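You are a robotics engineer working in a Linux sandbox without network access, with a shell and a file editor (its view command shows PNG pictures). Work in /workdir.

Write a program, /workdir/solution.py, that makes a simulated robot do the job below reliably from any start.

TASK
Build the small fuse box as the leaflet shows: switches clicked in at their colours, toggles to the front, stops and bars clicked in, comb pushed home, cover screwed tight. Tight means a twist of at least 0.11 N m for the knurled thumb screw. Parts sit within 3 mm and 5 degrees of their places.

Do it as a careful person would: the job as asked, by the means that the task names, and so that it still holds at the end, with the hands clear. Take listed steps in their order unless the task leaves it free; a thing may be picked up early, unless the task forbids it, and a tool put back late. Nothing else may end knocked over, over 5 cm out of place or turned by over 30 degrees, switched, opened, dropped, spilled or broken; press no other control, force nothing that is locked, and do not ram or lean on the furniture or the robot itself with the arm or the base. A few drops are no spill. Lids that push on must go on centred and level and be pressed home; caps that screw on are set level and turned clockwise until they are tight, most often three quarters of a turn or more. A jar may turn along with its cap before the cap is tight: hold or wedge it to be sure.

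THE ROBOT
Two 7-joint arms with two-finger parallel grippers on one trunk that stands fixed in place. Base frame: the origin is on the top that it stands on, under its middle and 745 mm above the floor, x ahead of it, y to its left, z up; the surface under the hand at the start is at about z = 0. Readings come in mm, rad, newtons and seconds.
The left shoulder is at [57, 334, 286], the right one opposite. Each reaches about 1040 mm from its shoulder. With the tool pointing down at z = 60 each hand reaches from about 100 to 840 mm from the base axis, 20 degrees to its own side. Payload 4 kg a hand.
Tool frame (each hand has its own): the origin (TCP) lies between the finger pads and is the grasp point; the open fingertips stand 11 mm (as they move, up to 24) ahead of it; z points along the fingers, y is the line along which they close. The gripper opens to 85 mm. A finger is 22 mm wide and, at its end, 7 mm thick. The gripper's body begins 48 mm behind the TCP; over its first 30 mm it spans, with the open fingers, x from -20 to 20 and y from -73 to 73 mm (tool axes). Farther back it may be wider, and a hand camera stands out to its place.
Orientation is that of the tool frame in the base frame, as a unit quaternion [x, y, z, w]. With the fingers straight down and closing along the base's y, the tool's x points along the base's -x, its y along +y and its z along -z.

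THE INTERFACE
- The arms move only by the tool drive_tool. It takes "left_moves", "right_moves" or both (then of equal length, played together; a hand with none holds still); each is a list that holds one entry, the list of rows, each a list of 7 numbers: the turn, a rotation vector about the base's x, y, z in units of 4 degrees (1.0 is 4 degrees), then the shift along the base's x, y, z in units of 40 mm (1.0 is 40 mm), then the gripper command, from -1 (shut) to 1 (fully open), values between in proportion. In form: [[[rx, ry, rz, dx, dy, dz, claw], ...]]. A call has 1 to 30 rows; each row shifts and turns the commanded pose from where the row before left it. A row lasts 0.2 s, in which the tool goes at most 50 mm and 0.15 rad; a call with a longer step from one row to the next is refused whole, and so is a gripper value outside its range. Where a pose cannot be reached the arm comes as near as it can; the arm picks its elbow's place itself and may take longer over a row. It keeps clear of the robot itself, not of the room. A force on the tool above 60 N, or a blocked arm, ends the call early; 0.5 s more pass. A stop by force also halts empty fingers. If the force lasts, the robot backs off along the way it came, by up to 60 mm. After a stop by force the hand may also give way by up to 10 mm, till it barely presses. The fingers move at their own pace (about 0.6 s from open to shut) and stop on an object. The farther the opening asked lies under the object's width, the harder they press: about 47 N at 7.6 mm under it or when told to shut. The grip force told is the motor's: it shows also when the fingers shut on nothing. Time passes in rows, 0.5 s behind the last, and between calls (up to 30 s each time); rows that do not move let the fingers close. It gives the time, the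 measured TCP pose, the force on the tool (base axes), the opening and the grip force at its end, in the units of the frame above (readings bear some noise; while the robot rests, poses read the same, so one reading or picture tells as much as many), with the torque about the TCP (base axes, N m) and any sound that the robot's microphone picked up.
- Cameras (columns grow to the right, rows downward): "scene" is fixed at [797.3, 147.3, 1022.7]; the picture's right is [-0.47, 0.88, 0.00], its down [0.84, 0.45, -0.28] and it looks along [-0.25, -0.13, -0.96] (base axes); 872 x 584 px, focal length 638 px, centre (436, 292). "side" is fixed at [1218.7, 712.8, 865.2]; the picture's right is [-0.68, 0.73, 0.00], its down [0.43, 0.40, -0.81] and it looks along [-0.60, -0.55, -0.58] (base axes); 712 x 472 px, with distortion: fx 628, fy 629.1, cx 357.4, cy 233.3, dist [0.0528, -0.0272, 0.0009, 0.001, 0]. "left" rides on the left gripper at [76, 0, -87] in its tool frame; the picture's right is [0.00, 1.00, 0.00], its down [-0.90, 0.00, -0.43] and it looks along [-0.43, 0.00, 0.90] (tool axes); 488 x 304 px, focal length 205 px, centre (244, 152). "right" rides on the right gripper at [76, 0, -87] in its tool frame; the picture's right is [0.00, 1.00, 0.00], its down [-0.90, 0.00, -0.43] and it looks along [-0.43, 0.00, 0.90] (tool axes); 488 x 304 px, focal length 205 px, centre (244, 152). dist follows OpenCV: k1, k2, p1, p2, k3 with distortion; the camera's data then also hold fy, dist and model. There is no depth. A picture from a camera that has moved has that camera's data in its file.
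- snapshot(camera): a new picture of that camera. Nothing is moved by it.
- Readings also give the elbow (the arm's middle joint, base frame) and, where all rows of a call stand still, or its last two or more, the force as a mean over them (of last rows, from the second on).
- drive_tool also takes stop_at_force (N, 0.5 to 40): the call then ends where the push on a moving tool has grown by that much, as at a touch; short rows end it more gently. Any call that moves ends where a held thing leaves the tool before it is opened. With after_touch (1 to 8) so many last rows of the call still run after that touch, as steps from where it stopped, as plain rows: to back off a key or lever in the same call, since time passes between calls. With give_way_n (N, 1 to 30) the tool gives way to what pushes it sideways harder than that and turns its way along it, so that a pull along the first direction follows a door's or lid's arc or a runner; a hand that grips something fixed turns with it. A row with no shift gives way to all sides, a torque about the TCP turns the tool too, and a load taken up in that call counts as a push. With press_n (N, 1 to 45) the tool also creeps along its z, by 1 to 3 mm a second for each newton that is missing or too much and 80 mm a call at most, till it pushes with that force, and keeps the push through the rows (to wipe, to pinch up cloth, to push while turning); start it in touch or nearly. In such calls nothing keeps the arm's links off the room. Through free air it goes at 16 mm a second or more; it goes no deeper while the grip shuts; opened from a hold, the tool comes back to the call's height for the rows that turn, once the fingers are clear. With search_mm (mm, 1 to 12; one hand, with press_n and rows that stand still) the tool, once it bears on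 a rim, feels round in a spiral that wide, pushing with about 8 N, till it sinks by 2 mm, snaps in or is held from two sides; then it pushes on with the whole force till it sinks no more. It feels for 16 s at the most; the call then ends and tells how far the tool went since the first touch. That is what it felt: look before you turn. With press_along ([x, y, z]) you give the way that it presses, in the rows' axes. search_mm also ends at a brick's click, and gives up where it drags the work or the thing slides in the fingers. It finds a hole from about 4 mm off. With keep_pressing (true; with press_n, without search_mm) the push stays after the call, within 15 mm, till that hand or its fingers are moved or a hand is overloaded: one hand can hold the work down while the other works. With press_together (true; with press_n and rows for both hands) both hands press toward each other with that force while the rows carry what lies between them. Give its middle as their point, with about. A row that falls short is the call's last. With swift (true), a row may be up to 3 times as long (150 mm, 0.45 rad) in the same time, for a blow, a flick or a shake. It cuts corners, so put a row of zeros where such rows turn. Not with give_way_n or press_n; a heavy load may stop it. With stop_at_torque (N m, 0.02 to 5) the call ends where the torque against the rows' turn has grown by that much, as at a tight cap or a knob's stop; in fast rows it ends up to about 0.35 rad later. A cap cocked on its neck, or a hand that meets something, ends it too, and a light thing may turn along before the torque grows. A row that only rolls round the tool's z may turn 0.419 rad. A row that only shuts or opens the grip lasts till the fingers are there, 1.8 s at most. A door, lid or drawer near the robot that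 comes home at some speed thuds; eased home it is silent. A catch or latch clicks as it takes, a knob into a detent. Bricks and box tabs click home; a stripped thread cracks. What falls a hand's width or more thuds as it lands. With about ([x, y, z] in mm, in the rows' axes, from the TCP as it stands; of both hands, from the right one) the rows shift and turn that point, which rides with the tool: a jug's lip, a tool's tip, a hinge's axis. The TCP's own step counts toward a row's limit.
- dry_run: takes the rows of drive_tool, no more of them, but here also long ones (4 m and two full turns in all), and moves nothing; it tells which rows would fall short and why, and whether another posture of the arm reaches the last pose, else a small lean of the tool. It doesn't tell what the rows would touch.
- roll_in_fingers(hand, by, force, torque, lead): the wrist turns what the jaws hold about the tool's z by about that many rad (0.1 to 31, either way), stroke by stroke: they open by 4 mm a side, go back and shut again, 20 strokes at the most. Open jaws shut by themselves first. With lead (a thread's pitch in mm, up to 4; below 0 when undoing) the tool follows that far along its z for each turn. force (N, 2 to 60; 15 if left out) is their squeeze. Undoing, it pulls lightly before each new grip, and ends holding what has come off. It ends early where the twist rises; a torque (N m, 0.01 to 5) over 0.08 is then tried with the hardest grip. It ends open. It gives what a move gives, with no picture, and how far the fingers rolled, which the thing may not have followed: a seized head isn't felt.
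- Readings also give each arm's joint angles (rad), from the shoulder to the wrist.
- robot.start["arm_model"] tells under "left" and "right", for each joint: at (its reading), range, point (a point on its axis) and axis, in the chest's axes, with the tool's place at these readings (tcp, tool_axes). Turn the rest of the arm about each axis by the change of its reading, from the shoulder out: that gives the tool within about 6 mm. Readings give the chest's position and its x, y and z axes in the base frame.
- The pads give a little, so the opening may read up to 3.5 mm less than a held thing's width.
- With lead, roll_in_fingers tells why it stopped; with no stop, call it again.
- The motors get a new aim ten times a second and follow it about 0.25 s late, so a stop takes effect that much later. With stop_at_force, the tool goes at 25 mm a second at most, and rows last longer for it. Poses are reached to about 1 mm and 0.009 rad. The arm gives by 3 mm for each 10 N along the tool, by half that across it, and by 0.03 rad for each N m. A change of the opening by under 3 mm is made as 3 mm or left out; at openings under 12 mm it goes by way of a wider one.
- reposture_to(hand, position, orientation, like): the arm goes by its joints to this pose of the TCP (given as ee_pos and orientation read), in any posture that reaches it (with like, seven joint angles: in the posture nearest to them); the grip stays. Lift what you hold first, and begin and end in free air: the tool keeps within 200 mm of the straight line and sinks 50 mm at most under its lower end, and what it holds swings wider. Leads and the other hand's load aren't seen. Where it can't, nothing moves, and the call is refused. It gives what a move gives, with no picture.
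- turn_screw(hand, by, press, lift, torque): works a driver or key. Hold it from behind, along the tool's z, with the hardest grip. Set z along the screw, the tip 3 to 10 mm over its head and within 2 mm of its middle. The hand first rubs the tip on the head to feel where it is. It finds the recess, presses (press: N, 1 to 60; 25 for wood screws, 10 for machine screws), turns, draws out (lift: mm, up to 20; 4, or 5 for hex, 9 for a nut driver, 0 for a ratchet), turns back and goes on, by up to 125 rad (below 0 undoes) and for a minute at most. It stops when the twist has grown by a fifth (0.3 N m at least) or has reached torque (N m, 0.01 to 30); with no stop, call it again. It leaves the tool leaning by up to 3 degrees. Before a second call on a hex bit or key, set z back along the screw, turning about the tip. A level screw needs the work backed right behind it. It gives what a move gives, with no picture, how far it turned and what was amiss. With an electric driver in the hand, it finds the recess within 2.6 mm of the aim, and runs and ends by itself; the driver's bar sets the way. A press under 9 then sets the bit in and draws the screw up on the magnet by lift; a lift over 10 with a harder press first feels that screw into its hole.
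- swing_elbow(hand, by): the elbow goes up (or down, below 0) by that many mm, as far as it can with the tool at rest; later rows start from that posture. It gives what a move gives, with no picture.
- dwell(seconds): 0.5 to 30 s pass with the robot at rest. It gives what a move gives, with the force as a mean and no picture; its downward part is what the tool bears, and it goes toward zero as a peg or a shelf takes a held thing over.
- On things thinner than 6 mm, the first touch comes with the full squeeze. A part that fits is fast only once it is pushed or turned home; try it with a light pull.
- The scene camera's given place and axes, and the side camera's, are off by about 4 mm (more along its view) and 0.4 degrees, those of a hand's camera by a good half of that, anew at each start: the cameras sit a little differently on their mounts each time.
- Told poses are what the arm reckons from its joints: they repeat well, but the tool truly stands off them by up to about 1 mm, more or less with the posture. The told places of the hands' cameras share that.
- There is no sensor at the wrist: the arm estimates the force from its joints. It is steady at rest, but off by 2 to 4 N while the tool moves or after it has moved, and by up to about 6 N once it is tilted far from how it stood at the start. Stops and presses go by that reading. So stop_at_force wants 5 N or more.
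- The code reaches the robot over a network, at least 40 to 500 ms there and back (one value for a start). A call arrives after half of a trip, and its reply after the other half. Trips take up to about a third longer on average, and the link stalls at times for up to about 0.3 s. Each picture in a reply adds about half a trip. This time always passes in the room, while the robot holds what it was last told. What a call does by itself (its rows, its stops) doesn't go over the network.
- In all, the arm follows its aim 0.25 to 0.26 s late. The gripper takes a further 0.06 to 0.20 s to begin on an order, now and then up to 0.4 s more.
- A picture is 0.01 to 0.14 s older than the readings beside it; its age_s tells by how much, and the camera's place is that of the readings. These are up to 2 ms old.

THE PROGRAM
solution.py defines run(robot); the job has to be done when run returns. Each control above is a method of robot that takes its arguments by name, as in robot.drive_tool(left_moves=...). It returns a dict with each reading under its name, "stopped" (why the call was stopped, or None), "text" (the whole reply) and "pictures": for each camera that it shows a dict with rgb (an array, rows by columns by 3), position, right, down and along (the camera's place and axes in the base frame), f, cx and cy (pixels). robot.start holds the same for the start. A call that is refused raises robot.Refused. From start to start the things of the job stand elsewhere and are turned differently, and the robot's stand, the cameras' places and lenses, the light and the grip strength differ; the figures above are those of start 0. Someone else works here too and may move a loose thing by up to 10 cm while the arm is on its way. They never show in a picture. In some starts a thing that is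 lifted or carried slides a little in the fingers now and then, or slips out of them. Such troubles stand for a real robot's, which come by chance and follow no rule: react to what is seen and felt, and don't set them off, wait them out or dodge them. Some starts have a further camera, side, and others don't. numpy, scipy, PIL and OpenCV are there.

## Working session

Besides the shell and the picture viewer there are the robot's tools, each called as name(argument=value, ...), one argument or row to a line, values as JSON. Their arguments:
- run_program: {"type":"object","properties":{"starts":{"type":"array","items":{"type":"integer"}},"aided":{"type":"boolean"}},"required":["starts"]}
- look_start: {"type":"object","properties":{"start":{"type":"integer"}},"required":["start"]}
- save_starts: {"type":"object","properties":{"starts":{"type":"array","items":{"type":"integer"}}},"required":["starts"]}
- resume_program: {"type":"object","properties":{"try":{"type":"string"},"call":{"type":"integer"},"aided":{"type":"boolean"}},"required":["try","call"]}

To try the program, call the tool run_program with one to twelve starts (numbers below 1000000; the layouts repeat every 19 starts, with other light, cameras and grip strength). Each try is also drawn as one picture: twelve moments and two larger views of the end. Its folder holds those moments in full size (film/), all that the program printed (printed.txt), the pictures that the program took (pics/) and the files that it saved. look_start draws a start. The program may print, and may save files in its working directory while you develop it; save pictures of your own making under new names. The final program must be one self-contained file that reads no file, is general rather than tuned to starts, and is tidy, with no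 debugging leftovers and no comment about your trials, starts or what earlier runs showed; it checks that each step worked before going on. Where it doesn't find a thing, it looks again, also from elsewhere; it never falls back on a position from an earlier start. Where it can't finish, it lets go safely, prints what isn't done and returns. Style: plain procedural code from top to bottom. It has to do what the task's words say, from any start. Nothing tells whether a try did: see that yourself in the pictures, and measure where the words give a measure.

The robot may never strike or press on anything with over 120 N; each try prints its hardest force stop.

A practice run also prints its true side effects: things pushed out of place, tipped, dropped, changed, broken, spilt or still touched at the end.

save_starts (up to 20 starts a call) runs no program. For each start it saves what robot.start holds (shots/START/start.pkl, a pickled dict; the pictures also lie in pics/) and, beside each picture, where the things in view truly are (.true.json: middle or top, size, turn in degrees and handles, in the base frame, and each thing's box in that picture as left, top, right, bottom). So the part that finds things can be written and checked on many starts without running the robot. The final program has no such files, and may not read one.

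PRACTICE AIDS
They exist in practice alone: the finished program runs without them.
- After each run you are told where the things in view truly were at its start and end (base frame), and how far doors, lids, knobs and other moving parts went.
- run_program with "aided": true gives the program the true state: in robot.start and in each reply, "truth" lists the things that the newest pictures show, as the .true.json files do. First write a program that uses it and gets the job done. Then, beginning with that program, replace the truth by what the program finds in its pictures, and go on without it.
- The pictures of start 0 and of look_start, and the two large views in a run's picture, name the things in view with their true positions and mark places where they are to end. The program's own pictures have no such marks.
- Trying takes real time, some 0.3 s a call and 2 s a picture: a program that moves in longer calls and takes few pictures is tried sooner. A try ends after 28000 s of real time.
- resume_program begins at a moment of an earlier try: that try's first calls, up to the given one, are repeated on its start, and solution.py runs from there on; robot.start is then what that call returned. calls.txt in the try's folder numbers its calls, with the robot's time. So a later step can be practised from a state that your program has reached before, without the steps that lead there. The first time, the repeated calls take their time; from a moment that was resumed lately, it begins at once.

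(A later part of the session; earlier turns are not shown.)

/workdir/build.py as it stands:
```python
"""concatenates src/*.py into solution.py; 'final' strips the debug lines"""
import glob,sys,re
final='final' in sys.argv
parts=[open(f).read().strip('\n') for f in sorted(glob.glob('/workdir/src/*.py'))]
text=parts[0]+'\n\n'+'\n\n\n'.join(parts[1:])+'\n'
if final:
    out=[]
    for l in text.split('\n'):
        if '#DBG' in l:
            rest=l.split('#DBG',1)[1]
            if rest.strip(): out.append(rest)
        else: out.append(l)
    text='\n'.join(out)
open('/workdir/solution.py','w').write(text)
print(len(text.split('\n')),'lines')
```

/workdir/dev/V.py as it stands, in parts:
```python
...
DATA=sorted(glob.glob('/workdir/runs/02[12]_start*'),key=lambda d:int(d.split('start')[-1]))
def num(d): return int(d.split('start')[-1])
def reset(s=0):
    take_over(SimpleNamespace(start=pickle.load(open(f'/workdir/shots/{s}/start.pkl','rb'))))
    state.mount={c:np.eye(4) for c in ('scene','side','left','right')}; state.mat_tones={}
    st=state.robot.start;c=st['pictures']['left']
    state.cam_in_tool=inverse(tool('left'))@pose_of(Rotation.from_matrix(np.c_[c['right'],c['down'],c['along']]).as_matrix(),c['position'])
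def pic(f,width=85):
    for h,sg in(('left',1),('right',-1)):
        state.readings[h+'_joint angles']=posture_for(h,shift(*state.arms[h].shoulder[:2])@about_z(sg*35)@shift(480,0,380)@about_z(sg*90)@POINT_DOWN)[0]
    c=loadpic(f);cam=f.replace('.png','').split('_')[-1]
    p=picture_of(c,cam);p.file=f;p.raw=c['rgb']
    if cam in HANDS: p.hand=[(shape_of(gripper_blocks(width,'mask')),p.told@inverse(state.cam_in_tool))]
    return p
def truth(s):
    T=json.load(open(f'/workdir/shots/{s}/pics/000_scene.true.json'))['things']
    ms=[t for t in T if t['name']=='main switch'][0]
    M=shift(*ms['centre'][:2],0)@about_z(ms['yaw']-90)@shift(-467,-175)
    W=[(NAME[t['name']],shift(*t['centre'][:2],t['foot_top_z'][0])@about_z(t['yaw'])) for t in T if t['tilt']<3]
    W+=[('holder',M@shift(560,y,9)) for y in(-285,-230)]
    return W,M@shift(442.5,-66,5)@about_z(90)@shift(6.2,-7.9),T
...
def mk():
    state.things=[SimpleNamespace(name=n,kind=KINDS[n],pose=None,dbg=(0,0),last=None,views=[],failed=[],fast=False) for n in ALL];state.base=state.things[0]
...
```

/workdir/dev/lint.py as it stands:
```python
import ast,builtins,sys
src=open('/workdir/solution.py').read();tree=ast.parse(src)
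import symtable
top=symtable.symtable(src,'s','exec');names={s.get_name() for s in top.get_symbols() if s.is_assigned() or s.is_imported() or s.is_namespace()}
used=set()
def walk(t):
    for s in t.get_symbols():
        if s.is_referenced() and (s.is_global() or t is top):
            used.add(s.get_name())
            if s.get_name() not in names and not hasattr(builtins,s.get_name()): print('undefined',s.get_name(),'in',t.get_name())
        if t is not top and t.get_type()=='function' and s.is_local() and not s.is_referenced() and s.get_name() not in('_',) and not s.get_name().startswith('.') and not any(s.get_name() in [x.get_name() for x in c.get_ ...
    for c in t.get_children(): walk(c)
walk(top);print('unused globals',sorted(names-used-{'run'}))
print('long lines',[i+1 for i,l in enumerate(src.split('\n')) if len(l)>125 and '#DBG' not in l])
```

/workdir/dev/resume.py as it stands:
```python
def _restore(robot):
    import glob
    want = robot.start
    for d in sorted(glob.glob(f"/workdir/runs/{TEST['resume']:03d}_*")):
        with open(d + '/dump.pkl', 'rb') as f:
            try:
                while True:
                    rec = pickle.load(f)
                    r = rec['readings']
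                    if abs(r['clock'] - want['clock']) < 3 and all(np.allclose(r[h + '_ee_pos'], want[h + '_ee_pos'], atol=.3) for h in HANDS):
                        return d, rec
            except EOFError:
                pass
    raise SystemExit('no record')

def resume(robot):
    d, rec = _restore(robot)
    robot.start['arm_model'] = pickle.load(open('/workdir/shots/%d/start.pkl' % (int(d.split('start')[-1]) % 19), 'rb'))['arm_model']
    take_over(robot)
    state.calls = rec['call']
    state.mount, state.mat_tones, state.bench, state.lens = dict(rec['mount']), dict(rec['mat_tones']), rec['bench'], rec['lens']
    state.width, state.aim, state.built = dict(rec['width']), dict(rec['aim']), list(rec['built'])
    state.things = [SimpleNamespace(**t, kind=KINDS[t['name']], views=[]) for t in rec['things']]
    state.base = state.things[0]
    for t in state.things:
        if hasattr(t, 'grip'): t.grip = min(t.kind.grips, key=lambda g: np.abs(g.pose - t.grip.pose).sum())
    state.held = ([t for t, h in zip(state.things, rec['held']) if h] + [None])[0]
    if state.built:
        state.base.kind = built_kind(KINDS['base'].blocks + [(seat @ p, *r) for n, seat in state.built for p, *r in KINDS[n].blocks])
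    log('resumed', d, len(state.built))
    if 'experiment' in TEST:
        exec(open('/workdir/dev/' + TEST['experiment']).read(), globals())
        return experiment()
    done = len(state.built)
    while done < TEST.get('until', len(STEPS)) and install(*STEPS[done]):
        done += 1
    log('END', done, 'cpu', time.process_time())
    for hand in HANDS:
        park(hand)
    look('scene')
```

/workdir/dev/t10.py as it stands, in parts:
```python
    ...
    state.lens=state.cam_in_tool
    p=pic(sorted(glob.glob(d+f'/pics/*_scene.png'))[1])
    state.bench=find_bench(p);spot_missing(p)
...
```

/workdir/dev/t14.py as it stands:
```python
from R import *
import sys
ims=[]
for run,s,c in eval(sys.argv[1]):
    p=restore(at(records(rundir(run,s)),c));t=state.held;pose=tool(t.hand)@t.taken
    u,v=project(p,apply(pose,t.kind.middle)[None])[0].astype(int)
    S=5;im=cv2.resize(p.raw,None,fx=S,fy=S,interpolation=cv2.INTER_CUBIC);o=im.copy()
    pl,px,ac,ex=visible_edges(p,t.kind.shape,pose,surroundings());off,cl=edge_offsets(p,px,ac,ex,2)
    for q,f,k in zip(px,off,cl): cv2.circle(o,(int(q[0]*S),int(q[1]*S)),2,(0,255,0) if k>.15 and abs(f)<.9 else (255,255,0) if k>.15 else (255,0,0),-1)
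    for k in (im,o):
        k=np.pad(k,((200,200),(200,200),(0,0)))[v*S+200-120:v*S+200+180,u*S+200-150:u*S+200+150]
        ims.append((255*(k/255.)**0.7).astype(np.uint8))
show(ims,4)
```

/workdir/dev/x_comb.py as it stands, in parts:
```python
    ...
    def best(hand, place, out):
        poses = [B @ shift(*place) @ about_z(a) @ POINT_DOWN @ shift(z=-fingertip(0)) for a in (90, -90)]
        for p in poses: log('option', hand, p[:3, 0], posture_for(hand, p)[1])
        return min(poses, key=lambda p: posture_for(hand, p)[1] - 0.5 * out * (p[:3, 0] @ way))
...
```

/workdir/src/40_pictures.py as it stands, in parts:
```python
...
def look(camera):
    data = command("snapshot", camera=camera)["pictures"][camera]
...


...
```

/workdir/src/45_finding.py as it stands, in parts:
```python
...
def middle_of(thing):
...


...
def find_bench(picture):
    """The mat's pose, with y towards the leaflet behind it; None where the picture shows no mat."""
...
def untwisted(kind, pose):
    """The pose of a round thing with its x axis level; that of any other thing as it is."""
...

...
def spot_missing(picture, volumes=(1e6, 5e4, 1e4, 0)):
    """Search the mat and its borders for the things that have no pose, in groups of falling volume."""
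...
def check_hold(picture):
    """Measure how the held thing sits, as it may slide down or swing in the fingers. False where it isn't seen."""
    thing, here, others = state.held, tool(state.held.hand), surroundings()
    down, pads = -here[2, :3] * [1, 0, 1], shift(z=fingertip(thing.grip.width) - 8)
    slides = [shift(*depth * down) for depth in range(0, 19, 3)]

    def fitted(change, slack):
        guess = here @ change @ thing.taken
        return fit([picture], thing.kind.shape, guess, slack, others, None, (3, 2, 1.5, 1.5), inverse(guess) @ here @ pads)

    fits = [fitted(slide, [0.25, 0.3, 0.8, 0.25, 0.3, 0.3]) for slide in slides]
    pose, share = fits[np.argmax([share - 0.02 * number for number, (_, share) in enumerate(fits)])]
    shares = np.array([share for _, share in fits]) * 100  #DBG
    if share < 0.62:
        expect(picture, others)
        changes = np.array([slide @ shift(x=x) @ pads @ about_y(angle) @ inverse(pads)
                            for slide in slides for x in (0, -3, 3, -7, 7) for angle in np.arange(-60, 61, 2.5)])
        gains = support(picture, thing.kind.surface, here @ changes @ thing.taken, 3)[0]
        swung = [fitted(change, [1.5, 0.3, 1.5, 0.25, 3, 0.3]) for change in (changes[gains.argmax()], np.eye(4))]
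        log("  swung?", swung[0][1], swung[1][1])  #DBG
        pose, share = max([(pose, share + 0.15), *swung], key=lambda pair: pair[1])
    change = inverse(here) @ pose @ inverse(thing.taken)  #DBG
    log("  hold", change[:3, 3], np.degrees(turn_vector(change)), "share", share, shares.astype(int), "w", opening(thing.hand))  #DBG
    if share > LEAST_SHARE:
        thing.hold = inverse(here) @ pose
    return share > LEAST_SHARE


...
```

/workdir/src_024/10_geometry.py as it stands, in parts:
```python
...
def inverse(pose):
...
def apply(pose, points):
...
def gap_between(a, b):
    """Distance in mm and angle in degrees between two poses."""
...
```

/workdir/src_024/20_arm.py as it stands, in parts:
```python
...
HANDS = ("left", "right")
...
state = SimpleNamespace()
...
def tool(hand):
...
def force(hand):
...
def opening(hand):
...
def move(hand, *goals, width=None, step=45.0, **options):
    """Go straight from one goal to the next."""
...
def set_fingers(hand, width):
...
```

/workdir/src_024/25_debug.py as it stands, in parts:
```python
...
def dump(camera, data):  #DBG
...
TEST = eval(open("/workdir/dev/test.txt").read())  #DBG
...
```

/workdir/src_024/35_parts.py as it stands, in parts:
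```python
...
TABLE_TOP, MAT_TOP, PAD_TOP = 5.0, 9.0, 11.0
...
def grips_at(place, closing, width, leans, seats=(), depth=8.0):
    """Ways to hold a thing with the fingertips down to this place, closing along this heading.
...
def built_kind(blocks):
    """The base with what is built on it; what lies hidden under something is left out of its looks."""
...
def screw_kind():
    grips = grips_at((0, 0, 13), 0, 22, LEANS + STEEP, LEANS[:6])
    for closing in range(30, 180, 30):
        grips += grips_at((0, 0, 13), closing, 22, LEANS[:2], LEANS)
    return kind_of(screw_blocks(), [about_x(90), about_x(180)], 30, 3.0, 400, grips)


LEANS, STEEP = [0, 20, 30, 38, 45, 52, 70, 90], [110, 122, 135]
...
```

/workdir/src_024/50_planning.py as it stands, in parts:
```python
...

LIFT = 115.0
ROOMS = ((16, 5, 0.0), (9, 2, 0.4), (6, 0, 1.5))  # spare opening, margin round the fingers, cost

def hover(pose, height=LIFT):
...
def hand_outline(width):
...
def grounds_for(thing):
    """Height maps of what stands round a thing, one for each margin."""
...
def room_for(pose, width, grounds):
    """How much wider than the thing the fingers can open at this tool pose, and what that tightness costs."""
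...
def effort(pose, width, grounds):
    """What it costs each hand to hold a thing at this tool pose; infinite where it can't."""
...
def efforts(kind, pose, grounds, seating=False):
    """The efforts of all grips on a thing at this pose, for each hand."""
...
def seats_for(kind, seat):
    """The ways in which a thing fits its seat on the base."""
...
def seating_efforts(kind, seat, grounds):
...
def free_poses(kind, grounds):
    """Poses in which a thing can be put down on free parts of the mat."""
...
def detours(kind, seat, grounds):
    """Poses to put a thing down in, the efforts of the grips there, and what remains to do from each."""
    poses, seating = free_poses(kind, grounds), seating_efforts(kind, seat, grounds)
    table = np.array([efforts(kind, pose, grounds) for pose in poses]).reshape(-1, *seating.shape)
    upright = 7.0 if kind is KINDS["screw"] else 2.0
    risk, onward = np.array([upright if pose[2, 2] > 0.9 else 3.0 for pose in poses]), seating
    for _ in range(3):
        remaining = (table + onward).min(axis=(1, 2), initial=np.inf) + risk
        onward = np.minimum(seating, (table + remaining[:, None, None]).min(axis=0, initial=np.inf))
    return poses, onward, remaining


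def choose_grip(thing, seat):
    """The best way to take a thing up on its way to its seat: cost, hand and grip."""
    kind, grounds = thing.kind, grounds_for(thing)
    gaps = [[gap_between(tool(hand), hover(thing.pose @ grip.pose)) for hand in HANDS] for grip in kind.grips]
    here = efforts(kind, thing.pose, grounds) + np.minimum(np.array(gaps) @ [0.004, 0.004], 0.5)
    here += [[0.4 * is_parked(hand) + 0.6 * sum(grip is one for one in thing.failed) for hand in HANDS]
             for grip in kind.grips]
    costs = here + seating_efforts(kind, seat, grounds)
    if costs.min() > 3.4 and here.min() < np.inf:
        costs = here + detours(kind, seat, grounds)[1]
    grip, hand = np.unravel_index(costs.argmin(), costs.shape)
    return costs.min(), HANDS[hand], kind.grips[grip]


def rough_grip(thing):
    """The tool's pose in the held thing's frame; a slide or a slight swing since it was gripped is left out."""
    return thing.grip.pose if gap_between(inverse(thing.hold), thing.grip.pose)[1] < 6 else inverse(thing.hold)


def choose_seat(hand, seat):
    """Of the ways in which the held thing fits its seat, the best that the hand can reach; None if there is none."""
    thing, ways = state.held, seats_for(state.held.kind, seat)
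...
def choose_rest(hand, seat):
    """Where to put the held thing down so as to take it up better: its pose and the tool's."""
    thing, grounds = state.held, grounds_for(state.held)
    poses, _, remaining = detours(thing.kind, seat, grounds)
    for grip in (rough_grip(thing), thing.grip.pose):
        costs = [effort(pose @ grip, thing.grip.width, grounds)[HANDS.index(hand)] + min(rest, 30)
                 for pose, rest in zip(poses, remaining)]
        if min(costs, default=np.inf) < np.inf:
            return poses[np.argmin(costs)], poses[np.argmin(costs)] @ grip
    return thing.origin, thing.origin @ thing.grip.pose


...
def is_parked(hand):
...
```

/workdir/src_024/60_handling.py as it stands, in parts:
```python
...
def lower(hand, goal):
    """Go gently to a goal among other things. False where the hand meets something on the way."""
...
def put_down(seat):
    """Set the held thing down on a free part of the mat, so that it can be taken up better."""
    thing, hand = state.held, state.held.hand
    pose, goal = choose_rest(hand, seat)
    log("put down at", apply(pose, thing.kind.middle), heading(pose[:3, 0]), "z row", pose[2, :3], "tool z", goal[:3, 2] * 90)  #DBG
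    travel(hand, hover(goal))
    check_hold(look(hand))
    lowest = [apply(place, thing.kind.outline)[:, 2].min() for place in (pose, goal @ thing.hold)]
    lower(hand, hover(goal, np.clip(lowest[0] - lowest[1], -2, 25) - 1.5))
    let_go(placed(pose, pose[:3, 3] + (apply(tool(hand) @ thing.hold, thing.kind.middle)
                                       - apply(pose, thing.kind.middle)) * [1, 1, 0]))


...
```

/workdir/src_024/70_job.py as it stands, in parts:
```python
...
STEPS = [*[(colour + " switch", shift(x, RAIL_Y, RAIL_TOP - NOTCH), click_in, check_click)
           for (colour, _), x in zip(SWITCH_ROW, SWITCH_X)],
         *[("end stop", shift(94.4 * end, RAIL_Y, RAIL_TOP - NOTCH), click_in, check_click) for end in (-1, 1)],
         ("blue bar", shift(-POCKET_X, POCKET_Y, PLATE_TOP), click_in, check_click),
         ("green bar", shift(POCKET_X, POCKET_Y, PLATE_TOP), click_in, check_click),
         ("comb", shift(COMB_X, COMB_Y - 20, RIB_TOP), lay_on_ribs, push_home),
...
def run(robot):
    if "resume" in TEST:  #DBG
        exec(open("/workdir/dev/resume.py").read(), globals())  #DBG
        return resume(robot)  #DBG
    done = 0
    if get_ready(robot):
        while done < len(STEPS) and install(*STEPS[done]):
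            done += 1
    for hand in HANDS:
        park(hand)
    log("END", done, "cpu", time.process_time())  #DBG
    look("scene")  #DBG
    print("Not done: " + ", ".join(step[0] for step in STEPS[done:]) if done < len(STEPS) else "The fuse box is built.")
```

```bash
cd /workdir && python - <<'EOF'
def sub(p,a,b,n=1):
    s=open(p).read();assert s.count(a)>=1,(p,a);open(p,'w').write(s.replace(a,b) if n==0 else s.replace(a,b,n))
sub('src/35_parts.py','''    grips = grips_at((0, 0, 13), 0, 22, LEANS + STEEP, LEANS[:6])
    for closing in range(30, 180, 30):
        grips += grips_at((0, 0, 13), closing, 22, LEANS[:2], LEANS)
''','''    grips = grips_at((0, 0, 13), 0, 22, LEANS[:2], LEANS) + grips_at((0, 0, 9.5), 0, 22, LEANS[2:], LEANS[:6], 9)
    for lean in (122, 128, 135):
        sine, cosine = np.sin(np.radians(lean)), np.cos(np.radians(lean))
        grips += grips_at((0, 0, 25 - 22 * sine), 0, 22, [lean], depth=-22 * cosine - 2)
''')
sub('src/50_planning.py','LIFT = 115.0\n','LIFT, LET_GO = 115.0, 4.0\n')
sub('src/50_planning.py','''    table = np.array([efforts(kind, pose, grounds) for pose in poses]).reshape(-1, *seating.shape)
''','''    taking, leaving = [np.reshape([efforts(kind, hover(pose, gap), grounds) for pose in poses], (-1, *seating.shape))
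                       for gap in (0, LET_GO)]
''')
sub('src/50_planning.py','''        remaining = (table + onward).min(axis=(1, 2), initial=np.inf) + risk
        onward = np.minimum(seating, (table + remaining''','''        remaining = (taking + onward).min(axis=(1, 2), initial=np.inf) + risk
        onward = np.minimum(seating, (leaving + remaining''')
s=open('src/50_planning.py').read()
a=s.index('def choose_grip');b=s.index('def rough_grip')
s=s[:a]+'''def choose_grip(thing, seat):
    """The best way to take a thing up on its way to its seat: cost, hand and grip.

    Of the poses in which the thing looks the same, it is given the one that goes with the grip.
    """
    kind, grounds = thing.kind, grounds_for(thing)
    poses = seats_for(kind, untwisted(kind, thing.pose))
    gaps = [[[gap_between(tool(hand), hover(pose @ grip.pose)) for hand in HANDS] for grip in kind.grips]
            for pose in poses]
    here = np.array([efforts(kind, pose, grounds) for pose in poses]) + np.minimum(0.004 * np.sum(gaps, axis=3), 0.5)
    here += [[0.4 * is_parked(hand) + 0.6 * sum(grip is one for one in thing.failed) for hand in HANDS]
             for grip in kind.grips]
    costs = here + seating_efforts(kind, seat, grounds)
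    if costs.min() > 3.4 and here.min() < np.inf:
        costs = here + detours(kind, seat, grounds)[1]
    pose, grip, hand = np.unravel_index(costs.argmin(), costs.shape)
    thing.pose = poses[pose]
    return costs.min(), HANDS[hand], kind.grips[grip]


'''+s[b:]
s=s.replace('''        costs = [effort(pose @ grip, thing.grip.width''','''        costs = [effort(hover(pose, LET_GO) @ grip, thing.grip.width''')
open('src/50_planning.py','w').write(s)
sub('src/60_handling.py','''    lower(hand, hover(goal, np.clip(lowest[0] - lowest[1], -2, 25) - 1.5))
''','''    fingers = apply(goal, hand_outline(round(thing.grip.width)))[:, 2].min()
    lower(hand, hover(goal, max(np.clip(lowest[0] - lowest[1], -2, 25) - 1.5, MAT_TOP + 0.5 - fingers)))
''')
sub('src/45_finding.py','''        swung = [fitted(change, [1.5, 0.3, 1.5, 0.25, 3, 0.3]) for change in (changes[gains.argmax()], np.eye(4))]
        log("  swung?", swung[0][1], swung[1][1])  #DBG
''','''        changes, swung = changes[np.argsort(-gains)], [fitted(np.eye(4), [1.5, 0.3, 1.5, 0.25, 3, 0.3])]
        for _ in range(4):
            swung.append(fitted(changes[0], [1.5, 0.3, 1.5, 0.25, 3, 0.3]))
            changes = changes[(np.abs(changes @ pads - changes[0] @ pads) > [0.15, 0.15, 0.15, 4]).any(axis=(1, 2))]
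        log("  swung?", *[share for _, share in swung])  #DBG
''')
EOF
cd dev && cat > t18.py <<'EOF'
# plans from every rest of every small kind, at a few places
from V import *
def log(*a): pass
import L; L.log=log
rng=np.random.default_rng(1)
for d in DATA:
    s=num(d)
    if str(s) not in sys.argv: continue
    reset(s);W,B,T=truth(s);mk();state.held=None
    state.lens=state.cam_in_tool
    p=pic(sorted(glob.glob(d+f'/pics/*_scene.png'))[1])
    state.bench=find_bench(p);spot_missing(p)
    for k,(name,seat,*_) in enumerate(STEPS):
        th=[t for t in state.things if t.name==name][0]
        if k in eval(os.environ.get('K','(8,10,12,14,15)')):
          own=th.pose
          for r,rest in enumerate([None]+th.kind.rests[1:]):
            if rest is None and own is None: continue
            g=grounds_for(th);cand=[q for q in free_poses(th.kind,g) if rest is not None and q[2,:3]@rest[2,:3]>.9]
            th.pose=own if rest is None else cand[rng.integers(len(cand))]
            out=[f'{s} {name} rest{r} {middle_of(th)[:2].round()}'];t=time.process_time()
            for leg in range(5):
                cost,hand,grip=choose_grip(th,seat)
                if cost==np.inf: out.append('INF');break
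                lean=np.degrees(np.arccos(-(th.pose@grip.pose)[2,2]*.99999))
                state.held,th.grip,th.hold,p0,th.pose=th,grip,inverse(grip.pose),th.pose,None
                way=choose_seat(hand,seat)
                q=state.base.pose@way if way is not None else None
                if way is None: th.origin=p0;q=choose_rest(hand,seat)[0]
                out.append(f'{hand[0]}{cost:.1f} {lean:.0f}>{np.degrees(np.arccos(-(q@grip.pose)[2,2]*.99999)):.0f}'+('!' if way is not None else str(q[2,:3].round().astype(int)).replace(' ','')))
                state.held=None;th.pose=q
                if way is not None: break
            print(' '.join(out),f'{time.process_time()-t:.0f}s',flush=True)
        state.base.kind=built_kind(state.base.kind.blocks+[(seat@p,*r) for p,*r in th.kind.blocks]);state.things=[x for x in state.things if x is not th]
EOF
(python t18.py 2 14 > /tmp/a.txt 2>&1 &  python t18.py 4 9 > /tmp/b.txt 2>&1; wait); cat /tmp/a.txt /tmp/b.txt
```

```text
2 end stop rest0 [236. 258.] r0.5 0>0! 0s
2 end stop rest1 [316. 214.] r7.8 0>0[-100] r4.8 45>45[001] r0.5 0>0! 22s
2 end stop rest2 [316. 214.] r4.8 45>45[001] r0.5 0>0! 11s
2 end stop rest3 [161. 182.] r10.0 45>45[010] r4.8 45>45[001] r0.5 0>0! 22s
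2 blue bar rest0 [426. 222.] l0.9 0>0! 0s
2 blue bar rest1 [271. 303.] r5.2 60>30[001] r0.9 0>0! 6s
2 blue bar rest2 [292. 165.] r10.4 45>45[010] r5.2 45>45[001] r0.9 0>0! 12s
2 comb rest0 [ 816. -165.] r4.9 30>30[001] r0.9 0>0! 1s
2 comb rest1 [357. 209.] INF 0s
2 comb rest2 [248. 247.] INF 0s
2 screw rest0 [733. -97.] r1.5 20>20! 0s
2 screw rest1 [ 695. -294.] r2.7 60>30! 0s
2 screw rest2 [357. 209.] l8.0 52>38[010] r2.7 60>30! 5s
2 screw rest0 [703. -45.] r1.5 0>0! 0s
2 screw rest1 [357. 209.] r3.1 38>52! 0s
2 screw rest2 [222. 182.] r8.0 45>45[010] l2.7 60>30! 5s
14 end stop rest0 [490. 213.] r0.9 0>0! 0s
14 end stop rest1 [472. 121.] l5.0 38>52[001] r0.5 0>0! 10s
14 end stop rest2 [463.  51.] r4.8 60>30[001] r0.5 0>0! 10s
14 end stop rest3 [502. 218.] l10.4 45>45[-100] r4.8 45>45[001] r0.5 0>0! 21s
14 blue bar rest0 [572.  74.] l5.2 45>45[001] l0.9 0>0! 6s
14 blue bar rest1 [480.  67.] l5.2 45>45[001] l0.9 0>0! 6s
14 blue bar rest2 [457. 170.] r10.4 58>32[010] l5.2 45>45[001] l0.9 0>0! 13s
14 comb rest0 [ 558. -497.] r0.9 0>0! 0s
14 comb rest1 [386. 169.] INF 0s
14 comb rest2 [386. 169.] INF 0s
14 screw rest0 [ 563. -387.] r0.5 0>0! 0s
14 screw rest1 [ 438. -446.] r2.7 38>52! 0s
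14 screw rest2 [ 438. -446.] l8.0 45>45[010] r2.7 38>52! 6s
14 screw rest0 [ 563. -331.] r0.5 0>0! 0s
14 screw rest1 [ 388. -397.] r2.8 38>52! 0s
14 screw rest2 [ 388. -495.] r8.0 45>45[010] r2.7 60>30! 6s
4 end stop rest0 [444. 263.] l0.5 0>0! 0s
4 end stop rest1 [464. 188.] r4.8 52>38[001] l0.5 0>0! 11s
4 end stop rest2 [464. 188.] r4.8 52>38[001] l0.5 0>0! 11s
4 end stop rest3 [432. 268.] l10.0 45>45[010] r4.8 60>30[001] l0.5 0>0! 21s
4 blue bar rest0 [552. 105.] l0.9 0>0! 0s
4 blue bar rest1 [327.  63.] l9.6 20>20[010] r5.2 45>45[001] l0.9 0>0! 11s
4 blue bar rest2 [415. 172.] l10.4 45>45[010] r5.2 60>30[001] l0.9 0>0! 11s
4 comb rest0 [ 553. -444.] r0.9 0>0! 0s
4 comb rest1 [402. 153.] INF 0s
4 comb rest2 [447. 244.] INF 0s
4 screw rest0 [ 558. -279.] r0.5 0>0! 0s
4 screw rest1 [ 363. -466.] r6.0 0>0[010] r2.7 60>30! 5s
4 screw rest2 [402. 153.] l8.0 45>45[010] r2.7 60>30! 6s
4 screw rest0 [ 518. -338.] r0.5 0>0! 0s
4 screw rest1 [402. 153.] r3.1 38>52! 0s
4 screw rest2 [521. 224.] l8.0 45>45[010] r2.7 38>52! 5s
9 end stop rest0 [751. 263.] l0.9 0>0! 0s
9 end stop rest1 [575. 221.] l7.8 0>0[-100] l4.8 45>45[001] l0.5 0>0! 13s
9 end stop rest2 [669. 156.] l4.8 45>45[001] l0.5 0>0! 7s
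9 end stop rest3 [614. 285.] l10.0 45>45[010] l4.8 45>45[001] l0.5 0>0! 13s
9 blue bar rest0 [716.  73.] l2.0 0>0! 0s
9 blue bar rest1 [681. 291.] l8.2 0>0[010] r5.2 45>45[001] l0.9 0>0! 7s
9 blue bar rest2 [681. 153.] l10.4 45>45[010] r5.2 45>45[001] l0.9 0>0! 7s
9 comb rest0 [ 331. -315.] r1.9 0>0! 0s
9 comb rest1 [787. 196.] INF 0s
9 comb rest2 [787. 196.] INF 0s
9 screw rest0 [ 455. -226.] r0.5 0>0! 0s
9 screw rest1 [717. 197.] l2.8 38>52! 0s
9 screw rest2 [717. 197.] r8.0 52>38[010] l2.7 60>30! 5s
9 screw rest0 [ 411. -242.] l0.5 0>0! 0s
9 screw rest1 [717. 126.] l5.9 0>0[010] l2.7 60>30! 5s
9 screw rest2 [ 290. -112.] r8.0 45>45[010] l2.7 60>30! 5s
```

```bash
cd /workdir && echo "{'resume':24}" > dev/test.txt; python build.py; python dev/lint.py | grep -v "unused local"
```

```text
1916 lines
undefined resume in run
unused globals ['PAD', '_', 'switch_kind', 'turn_tight']
long lines [1366]
```

resume_program(
  try="024_start8",
  call=568,
)

```text
start 8: the program crashed; ended at 989 s after 0 calls; force stops 0; side effects: none; picture: runs/026_start8/film.png
truly, at the start (base frame, mm): fuse box base middle [469.0, 77.0, 46.0], turned -177.0 degrees; busbar comb middle [554.0, -295.0, 16.0], turned 90.0 degrees; fuse box cover middle [407.0, -250.0, 43.0], turned 90.0 degrees; main switch middle [467.0, 275.0, 46.0], turned 90.0 degrees; earth trip middle [467.0, 343.0, 46.0], turned 90.0 degrees; orange breaker middle [350.0, 215.0, 46.0], turned 90.0 degrees; yellow breaker middle [350.0, 265.0, 46.0], turned 90.0 degrees; yellow breaker middle [467.0, 215.0, 46.0], turned 90.0 degrees; orange breaker middle [350.0, 365.0, 46.0], turned 90.0 degrees; purple breaker middle [350.0, 315.0, 46.0], turned 90.0 degrees; purple breaker middle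 [350.0, 415.0, 46.0], turned 90.0 degrees; rail end stop middle [446.0, 415.0, 26.0], turned -180.0 degrees; rail end stop middle [488.0, 415.0, 26.0], turned 180.0 degrees; neutral bar middle [555.0, 255.0, 20.0], turned 90.0 degrees; earth bar middle [555.0, 370.0, 20.0], turned 90.0 degrees; knurled thumb screw middle [560.0, -185.0, 23.0], turned 90.0 degrees
truly, at the end (base frame, mm): fuse box base middle [469.0, 76.0, 46.0], turned -177.0 degrees; busbar comb middle [440.0, 112.0, 56.0], turned -177.0 degrees; fuse box cover middle [468.0, 76.0, 67.0], turned -177.0 degrees; main switch middle [541.0, 74.0, 72.0], turned -177.0 degrees; earth trip middle [505.0, 72.0, 72.0], turned -177.0 degrees; orange breaker middle [478.0, 71.0, 72.0], turned -178.0 degrees; yellow breaker middle [442.0, 69.0, 72.0], turned -178.0 degrees; yellow breaker middle [460.0, 70.0, 72.0], turned -177.0 degrees; orange breaker middle [424.0, 69.0, 72.0], turned -177.0 degrees; purple breaker middle [388.0, 67.0, 72.0], turned -178.0 degrees; purple breaker middle [406.0, 68.0, 72.0], turned -177.0 degrees; rail end stop middle [563.0, 75.0, 52.0], turned 2.0 degrees; neutral bar middle [522.0, 2.0, 44.0], turned 3.0 degrees; earth bar middle [422.0, -2.0, 44.0], turned 2.0 degrees; knurled thumb screw middle [560.0, -185.0, 23.0], turned 90.0 degrees; knurled thumb screw middle [560.0, -130.0, 23.0], turned 90.0 degrees
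no record
```

```bash
cd /workdir; cut -c1-170 runs/026_start8/log.txt | head -150
```

```text
cut: runs/026_start8/log.txt: No such file or directory
```

```bash
cd /workdir && python - <<'EOF'
p='dev/resume.py';s=open(p).read()
a=s.index("    want = robot.start");b=s.index("def resume")
s=s[:a]+'''    want, best = robot.start, (1e9,)
    for d in sorted(glob.glob(f"/workdir/runs/{TEST['resume']:03d}_*")):
        with open(d + '/dump.pkl', 'rb') as f:
            try:
                while True:
                    rec = pickle.load(f)
                    r = rec['readings']
                    miss = abs(r['clock'] - want['clock']) + sum(np.abs(np.subtract(r[h + '_ee_pos'], want[h + '_ee_pos'])).sum() for h in HANDS)
                    if miss < best[0]: best = (miss, d, rec)
            except EOFError:
                pass
    print('record', best[0], best[1], best[2]['call'], best[2]['readings']['clock'], want['clock'])
    return best[1:]

'''+s[b:]
open(p,'w').write(s)
EOF
cat runs/026_start8/printed.txt | tail -3
```

```text
no record
```

resume_program(
  try="024_start8",
  call=568,
)

```text
start 8: the program ran to its end; ended at 1549 s after 323 calls; force stops 0; side effects: fusebox thumb1 on the floor; picture: runs/027_start8/film.png
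truly, at the start (base frame, mm): fuse box base middle [469.0, 77.0, 46.0], turned -177.0 degrees; busbar comb middle [554.0, -295.0, 16.0], turned 90.0 degrees; fuse box cover middle [407.0, -250.0, 43.0], turned 90.0 degrees; main switch middle [467.0, 275.0, 46.0], turned 90.0 degrees; earth trip middle [467.0, 343.0, 46.0], turned 90.0 degrees; orange breaker middle [350.0, 215.0, 46.0], turned 90.0 degrees; yellow breaker middle [350.0, 265.0, 46.0], turned 90.0 degrees; yellow breaker middle [467.0, 215.0, 46.0], turned 90.0 degrees; orange breaker middle [350.0, 365.0, 46.0], turned 90.0 degrees; purple breaker middle [350.0, 315.0, 46.0], turned 90.0 degrees; purple breaker middle [350.0, 415.0, 46.0], turned 90.0 degrees; rail end stop middle [446.0, 415.0, 26.0], turned -180.0 degrees; rail end stop middle [488.0, 415.0, 26.0], turned 180.0 degrees; neutral bar middle [555.0, 255.0, 20.0], turned 90.0 degrees; earth bar middle [555.0, 370.0, 20.0], turned 90.0 degrees; knurled thumb screw middle [560.0, -185.0, 23.0], turned 90.0 degrees
truly, at the end (base frame, mm): 
record 1.7000000000000028 /workdir/runs/024_start8 568 988.6 988.8
```

```bash
cd /workdir; cut -c1-170 runs/027_start8/log.txt | head -150
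```

```text
[568 989] resumed /workdir/runs/024_start8 13
[568 989] ===== cover cpu 0.80 MB 125
[569 989]   base [-0.3,0.2,-0.3] [0.,0.,-0.] share 0.81
[569 989]   sits [0.4,0.3,-0.1] 0.10 share 0.91
[569 989] ===== screw cpu 2.10 MB 143
[569 989] plan right cost 0.73 grip 22 True tool [560.,-131.8,161.3] -90.00 lean 0.08
[574 997]   rests [0 0 1]:0.97/1.38 [0 1 0]:0.40/0.83 [ 0  0 -1]:0.30/0.75
[574 997]   spot right screw [559.2,-129.6,22.] 32.96 up 1.00 share 0.97 like 0.42
[574 997] plan right cost 0.24 grip 22 True tool [559.2,-129.6,161.3] -90.00 lean 0.08
[580 1006]   near [-0.2,0.1,-0.] 0.01 share 1.00 wide 38
[585 1013]   gripped 22.10 F [-1.,0.9,1.9] err [0.1,-0.2,0.6]
[587 1016]   swung? 0.61 0.33 0.39 0.66 0.28
[587 1016]   hold [-0.,0.1,-0.1] [0.,-0.,-0.] share 0.74 [58,30,17,20,24,25,20] w 22.10
[591 1032]   swung? 0.67 0.66 0.48 0.39 0.53
[591 1032]   hold [-0.1,0.,2.6] [-0.,-0.,-0.] share 0.72 [52,56,17,8,16,23,18] w 22.10
[591 1032]   base [0.5,-0.4,-0.5] [0.,-0.1,0.] share 0.88
[596 1041]   base [-0.2,-0.2,0.2] [-0.1,-0.,0.] share 0.78
[596 1041]   lined up [0.2,0.2,0.2] 0.07
[599 1045]   feel 0.00 0.00 [-0.1,-0.2,2.2] [-1.8,-0.1,-1.2]
[600 1046]   felt in [0.8,-0.6,-0.8] [-0.7,-1.8,0.8]
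[602 1047]   * drive_tool None ['thud, thud'] 
[608 1065]   base [0.1,0.3,-0.2] [-0.1,0.1,0.7] share 0.71
[608 1065]   sits [0.6,-0.,0.] 0.01 share 0.02
[611 1075]   base [0.1,-0.4,-0.4] [0.3,-0.1,-0.3] share 0.88
[611 1075]   sits [0.1,-0.,-0.] 0.00 share 0.03
[616 1089]   base [-0.6,0.2,0.5] [-0.2,0.,0.3] share 0.81
[616 1089]   sits [-0.1,-0.1,-0.] 0.00 share 0.07
[617 1089]   base [-0.1,0.1,0.1] [0.,0.,0.] share 0.82
[617 1089]   sits [0.1,0.,-0.] 0.00 share 0.08
[622 1105]   base [0.6,-0.1,-0.9] [0.3,-0.1,-0.3] share 0.89
[622 1105]   sits [-0.,-0.1,0.] 0.00 share 0.10
[627 1120]   base [-0.5,0.2,0.9] [-0.3,0.,0.3] share 0.81
[627 1120]   sits [0.1,-0.1,-0.] 0.00 share 0.11
[627 1120] plan right cost 0.87 grip 22 True tool [581.1,78.1,223.6] -0.00 lean 0.12
[632 1129]   rests [0 0 1]:0.25/0.45 [0 1 0]:0.25/0.49 [ 0  0 -1]:0.24/0.45
[632 1129]   spot right screw [656.7,176.4,18.] -4.96 up 1.00 share 0.25 like 0.21
[632 1129]   rests [0 0 1]:0.11/0.29 [0 1 0]:0.13/0.36 [ 0  0 -1]:0.04/0.23
[632 1129]   spot right screw [657.5,117.7,18.] -0.96 up 1.00 share 0.11 like 0.19
[632 1129]   rests [0 0 1]:0.28/0.45 [0 1 0]:0.38/0.57 [ 0  0 -1]:0.44/0.62
[632 1129]   spot right screw [657.8,73.9,18.] 3.04 up -1.00 share 0.44 like 0.18
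[632 1129]   rests [0 0 1]:0.18/0.32 [0 1 0]:0.17/0.32 [ 0  0 -1]:0.24/0.38
[632 1129]   spot right screw [699.5,172.6,18.] 30.00 up 1.00 share 0.18 like 0.14
[632 1129]   rests [0 0 1]:0.27/0.40 [0 1 0]:0.45/0.55 [ 0  0 -1]:0.36/0.49
[632 1129]   spot right screw [659.1,204.,15.4] -79.83 up -0.00 share 0.45 like 0.14
[646 1168] inspect [581.1,78.1,84.3] ['screw'] 3
[646 1168]   tumbled screw [759.8,239.1,10.3] z row [2.5,7.3,6.4] share 0.02 like 0.27 over -0.01
[646 1168]   tumbled screw [751.8,197.8,51.2] z row [8.4,-1.1,5.3] share 0.10 like 0.31 over 42.23
[646 1168]   tumbled screw [748.,197.5,55.4] z row [-5.3,6.7,5.2] share 0.07 like 0.30 over 46.63
[646 1168]   tumbled screw [756.,201.7,48.5] z row [6.1,6.1,5.1] share 0.12 like 0.31 over 39.87
[646 1168]   tumbled screw [755.3,202.3,48.8] z row [6.9,-5.1,5.1] share 0.14 like 0.31 over 40.12
[646 1168]   tumbled screw [744.9,198.6,55.8] z row [-2.6,8.2,5.] share 0.09 like 0.29 over 47.08
[646 1168] plan right cost 0.76 grip 22 True tool [560.5,-187.,161.3] -90.00 lean 0.08
[651 1176]   rests [0 0 1]:0.96/1.38 [0 1 0]:0.43/0.86 [ 0  0 -1]:0.32/0.82
[651 1176]   spot right screw [559.3,-184.5,22.] 12.00 up 1.00 share 0.96 like 0.45
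[651 1176] plan right cost 0.28 grip 22 True tool [559.3,-184.5,161.3] -90.00 lean 0.08
[657 1185]   near [-0.2,0.4,0.] 0.01 share 0.98 wide 38
[662 1192]   gripped 22.10 F [-1.6,2.8,-0.7] err [0.4,0.3,0.1]
[664 1195]   swung? 0.64 0.42 0.50 0.40 0.56
[664 1195]   hold [0.,0.1,0.1] [0.,-0.,0.] share 0.72 [56,29,19,33,31,34,27] w 22.10
[667 1200]   hold [-0.1,0.2,-0.4] [0.,-0.,0.] share 0.82 [82,6,17,8,12,8,6] w 22.10
[667 1200]   base [-0.3,0.1,-0.3] [0.,0.2,-0.1] share 0.80
[670 1208]   base [1.3,0.1,-0.3] [-0.1,-0.1,0.] share 0.65
[670 1208]   lined up [-1.1,-0.2,-0.6] 0.16
[673 1213]   feel 0.00 0.00 [0.7,-0.2,3.2] [-0.8,-1.4,-0.4]
[674 1214]   felt in [0.9,-0.4,-0.] [1.2,-1.8,1.9]
[682 1225]   base [-0.4,-0.2,0.3] [-0.,-0.,0.1] share 0.71
[682 1225]   sits [-0.9,1.,-0.] 0.02 share 0.80
[694 1240]   stroke 1 0.17 -0.12 [-1.7,1.7,1.6] 22.10
[698 1246]   stroke 2 0.20 -0.37 [2.5,-0.9,1.2] 22.10
[702 1252]   stroke 3 0.11 -0.48 [-1.2,1.2,0.6] 22.10
[706 1257]   stroke 4 0.16 -0.23 [-3.5,1.7,2.] 22.10
[710 1263]   stroke 5 0.14 -0.12 [2.6,0.5,1.] 22.10
[714 1268]   stroke 6 -0.07 -0.23 [-0.4,-0.9,3.5] 22.10
[718 1274]   stroke 7 -0.11 -0.37 [0.8,1.,0.8] 22.10
[722 1279]   stroke 8 -0.03 -0.35 [3.,0.6,1.7] 22.10
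[726 1285]   stroke 9 0.10 -0.12 [-2.4,-1.1,3.2] 22.10
[730 1292]   stroke 10 0.22 -0.35 [-0.7,-0.2,1.] 22.10
[734 1297]   stroke 11 0.10 -0.23 [-1.3,0.8,2.] 22.10
[738 1302]   stroke 12 0.05 -0.35 [-1.3,-0.4,2.8] 22.10
[742 1308]   stroke 13 0.03 -0.35 [0.6,1.2,0.5] 22.10
[746 1314]   stroke 14 -0.05 -0.23 [-0.8,2.1,2.5] 22.10
[750 1319]   stroke 15 -0.01 -0.12 [2.8,1.,2.1] 22.10
[754 1325]   stroke 16 0.10 -0.35 [0.2,-0.1,1.7] 22.10
[758 1331]   stroke 17 0.01 -0.35 [-1.8,-0.8,3.3] 22.10
[762 1336]   stroke 18 0.16 -0.23 [1.9,2.1,1.9] 22.10
[766 1342]   stroke 19 0.12 -0.23 [-1.,-1.6,2.2] 22.10
[770 1348]   stroke 20 0.05 -0.12 [-0.4,-0.2,2.5] 22.10
[774 1354]   stroke 21 0.12 -0.23 [-0.7,-0.8,3.9] 22.10
[778 1359]   stroke 22 0.19 -0.48 [2.1,2.2,2.5] 22.10
[782 1365]   stroke 23 0.06 -0.48 [2.4,-1.4,3.7] 22.10
[786 1371]   stroke 24 0.04 -0.35 [-0.1,-0.7,2.7] 22.10
[790 1376]   stroke 25 -0.18 -0.35 [-0.8,0.8,2.8] 22.10
[794 1382]   stroke 26 -0.02 -0.12 [-0.9,1.8,2.9] 22.10
[798 1388]   stroke 27 0.17 -0.23 [-1.7,-1.7,2.8] 22.10
[802 1394]   stroke 28 0.02 -0.23 [0.3,-1.,2.2] 22.10
[806 1400]   stroke 29 0.06 -0.37 [0.6,0.2,2.1] 22.10
[810 1406]   stroke 30 -0.04 -0.37 [-4.1,0.7,1.7] 22.10
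[814 1411]   stroke 31 -0.01 -0.35 [-2.5,1.,2.8] 22.10
[818 1417]   stroke 32 0.00 -0.23 [-0.2,-0.1,3.1] 22.10
[822 1422]   stroke 33 0.16 -0.37 [-1.3,-0.4,0.6] 22.10
[826 1428]   stroke 34 0.05 -0.23 [-2.3,-0.7,2.4] 22.10
[830 1434]   stroke 35 0.09 -0.12 [-1.4,-0.1,2.] 21.80
[834 1440]   stroke 36 -0.05 -0.23 [0.2,0.9,2.] 21.80
[838 1446]   stroke 37 0.29 0.24 [-1.6,0.2,2.6] 21.10
[842 1451]   stroke 38 0.43 0.24 [-2.2,1.5,2.2] 22.10
[846 1456]   base [0.5,-0.5,0.2] [0.,-0.,0.2] share 0.68
[846 1456]   sits [-0.6,0.9,-0.] 0.02 share 0.82
[846 1456] ===== screw cpu 27.05 MB 151
[846 1456] no plan 0
[850 1467]   base [-2.5,0.6,0.4] [0.3,0.1,-0.2] share 0.80
[850 1467]   spot scene screw [378.1,168.3,21.4] -68.33 up 0.00 share 0.44 like 0.19
[850 1467]   spot scene screw [358.7,167.8,21.4] -53.39 up -0.00 share 0.50 like 0.12
[850 1467] survey: missing ['screw']
[866 1500] inspect [581.1,78.1,84.3] ['screw'] 3
[866 1500]   tumbled screw [741.8,149.7,64.9] z row [-8.5,-0.9,5.2] share 0.16 like 0.22 over 56.16
[866 1500]   tumbled screw [735.,138.,73.5] z row [6.6,5.4,-5.2] share 0.14 like 0.22 over 57.83
[866 1500]   tumbled screw [732.8,142.1,73.7] z row [-0.1,8.7,-5.] share 0.11 like 0.28 over 58.18
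[866 1500]   tumbled screw [747.6,158.6,12.8] z row [2.3,-2.7,9.3] share 0.23 like 0.21 over -0.20
[866 1500]   tumbled screw [748.5,159.,12.9] z row [-3.6,3.2,8.8] share 0.14 like 0.18 over 0.39
[866 1500]   tumbled screw [761.9,159.7,13.2] z row [0.6,-5.4,8.4] share 0.11 like 0.20 over 1.00
[866 1500] no plan 0
[871 1507]   base [0.,0.,-0.1] [0.,0.,-0.] share 0.81
[871 1507] survey: missing []
[871 1507] no plan 1
[885 1537] inspect [353.8,166.3,21.4] ['screw'] 3
[885 1537]   tumbled screw [493.,92.2,87.1] z row [2.2,5.1,-8.3] share 0.12 like 0.04 over -34.92
[885 1537]   tumbled screw [490.4,91.5,86.1] z row [-2.3,-3.3,-9.2] share 0.65 like 0.11 over -36.74
[885 1537]   tumbled screw [492.7,86.5,85.] z row [-2.1,2.8,-9.4] share 0.00 like 0.12 over -38.52
[885 1537]   tumbled screw [495.5,89.6,87.5] z row [2.4,7.2,-6.5] share 0.00 like 0.11 over -37.92
[885 1537]   tumbled screw [495.8,93.1,90.7] z row [-6.2,-3.8,-6.9] share 0.21 like 0.01 over -33.26
[885 1537]   tumbled screw [483.6,90.4,83.9] z row [3.8,8.,4.6] share 0.00 like 0.11 over -32.92
[885 1537] no plan 1
[890 1546]   base [0.,-0.,0.] [-0.,0.,0.] share 0.81
[890 1546]   gone screw 0.00 0.16 0.30
[890 1546]   spot scene screw [377.4,167.9,21.4] -68.35 up 0.00 share 0.39 like 0.19
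[890 1546]   spot scene screw [359.9,167.8,21.4] -58.70 up -0.00 share 0.60 like 0.12
[890 1546] survey: missing []
[890 1546] no plan 1
[890 1546] END 15 cpu 37.25
```

```bash
cd /workdir; cd dev && python t14.py "[(27,8,587),(27,8,591),(27,8,596),(27,8,664),(27,8,667),(27,8,670)]"; sed -n 28,40p ../runs/027_start8/calls.txt; ls ../runs/027_start8/film | head -20
```

```text
28 80.9 s drive_tool
29 81.9 s drive_tool
30 82.1 s snapshot
31 87.3 s reposture_to
32 88.3 s drive_tool
33 89.2 s drive_tool
34 90.2 s drive_tool
35 90.5 s snapshot
36 101.9 s reposture_to
37 102.8 s drive_tool
38 103.8 s drive_tool
39 104.0 s snapshot
40 106.2 s drive_tool
00_989s.png
01_1041s.png
02_1102s.png
03_1167s.png
04_1230s.png
05_1296s.png
06_1438s.png
07_1467s.png
08_1508s.png
09_1546s.png
10_1549s.png
11_1549s.png
```

View /workdir/pics/v.png

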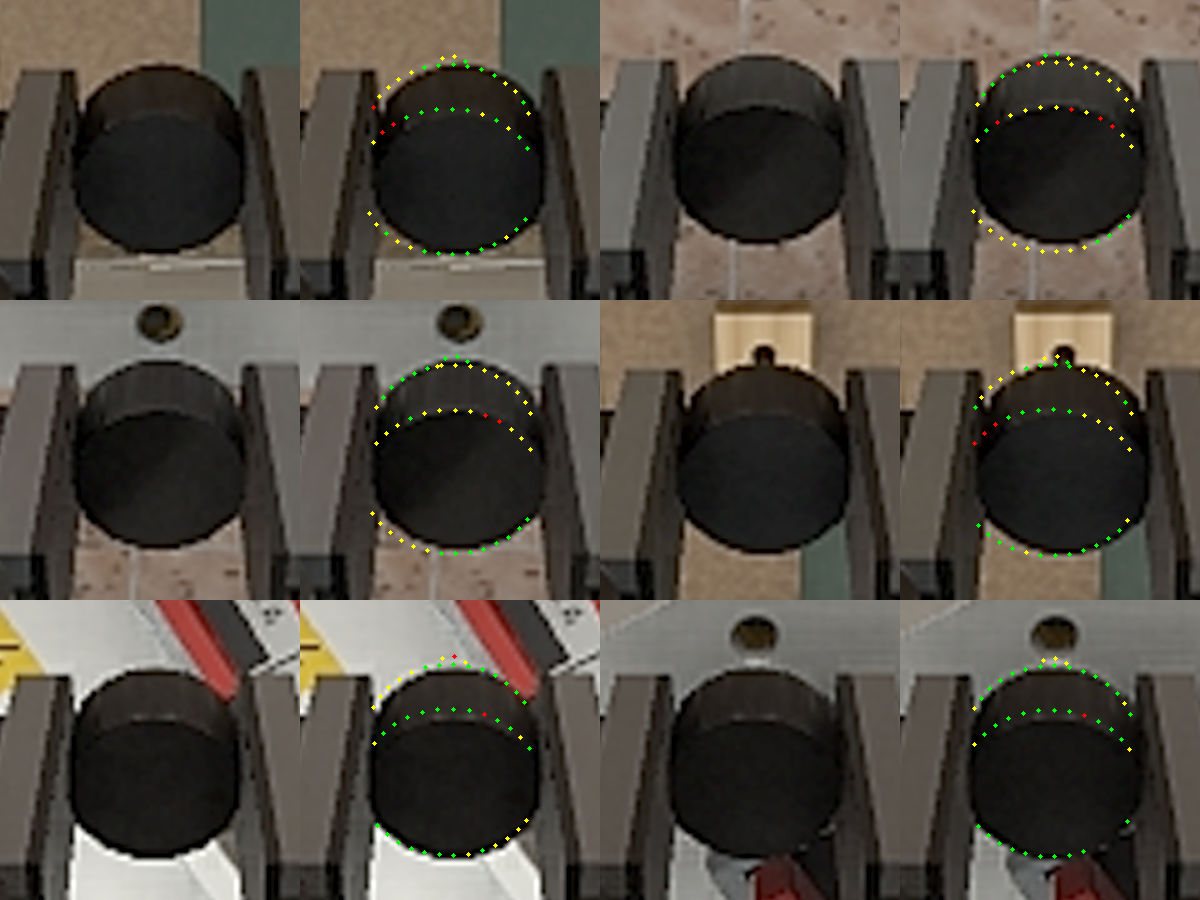

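```bash
cd /workdir && sed -n 595,604p runs/027_start8/calls.txt; cat > dev/x_rel.py <<'EOF'
def experiment():
    h = state.held.hand
    state.aim[h] = tool(h)
    log('tool kit', (inverse(state.base.pose) @ tool(h))[:3, 3], 'x axis', (inverse(state.base.pose) @ tool(h))[:3, 0] * 10, 'w', opening(h), force(h))
    look(h)
    thing = state.held; state.held = None
    spare = room_for(tool(h), thing.grip.width, grounds_for(thing))[0]
    log('spare', spare)
    set_fingers(h, 22.1 + max(spare, 6)); look(h); look('scene')
    for k in range(5):
        move(h, hover(state.aim[h], 6)); look(h); log(k, state.heard)
EOF
echo "{'resume':27,'experiment':'x_rel.py'}" > dev/test.txt
```

```text
595 1041.1 s drive_tool
596 1041.3 s snapshot
597 1043.0 s drive_tool
598 1044.0 s drive_tool
599 1045.3 s drive_tool
600 1046.2 s drive_tool
601 1047.4 s drive_tool
602 1050.6 s drive_tool
603 1051.8 s drive_tool
604 1061.7 s reposture_to
```

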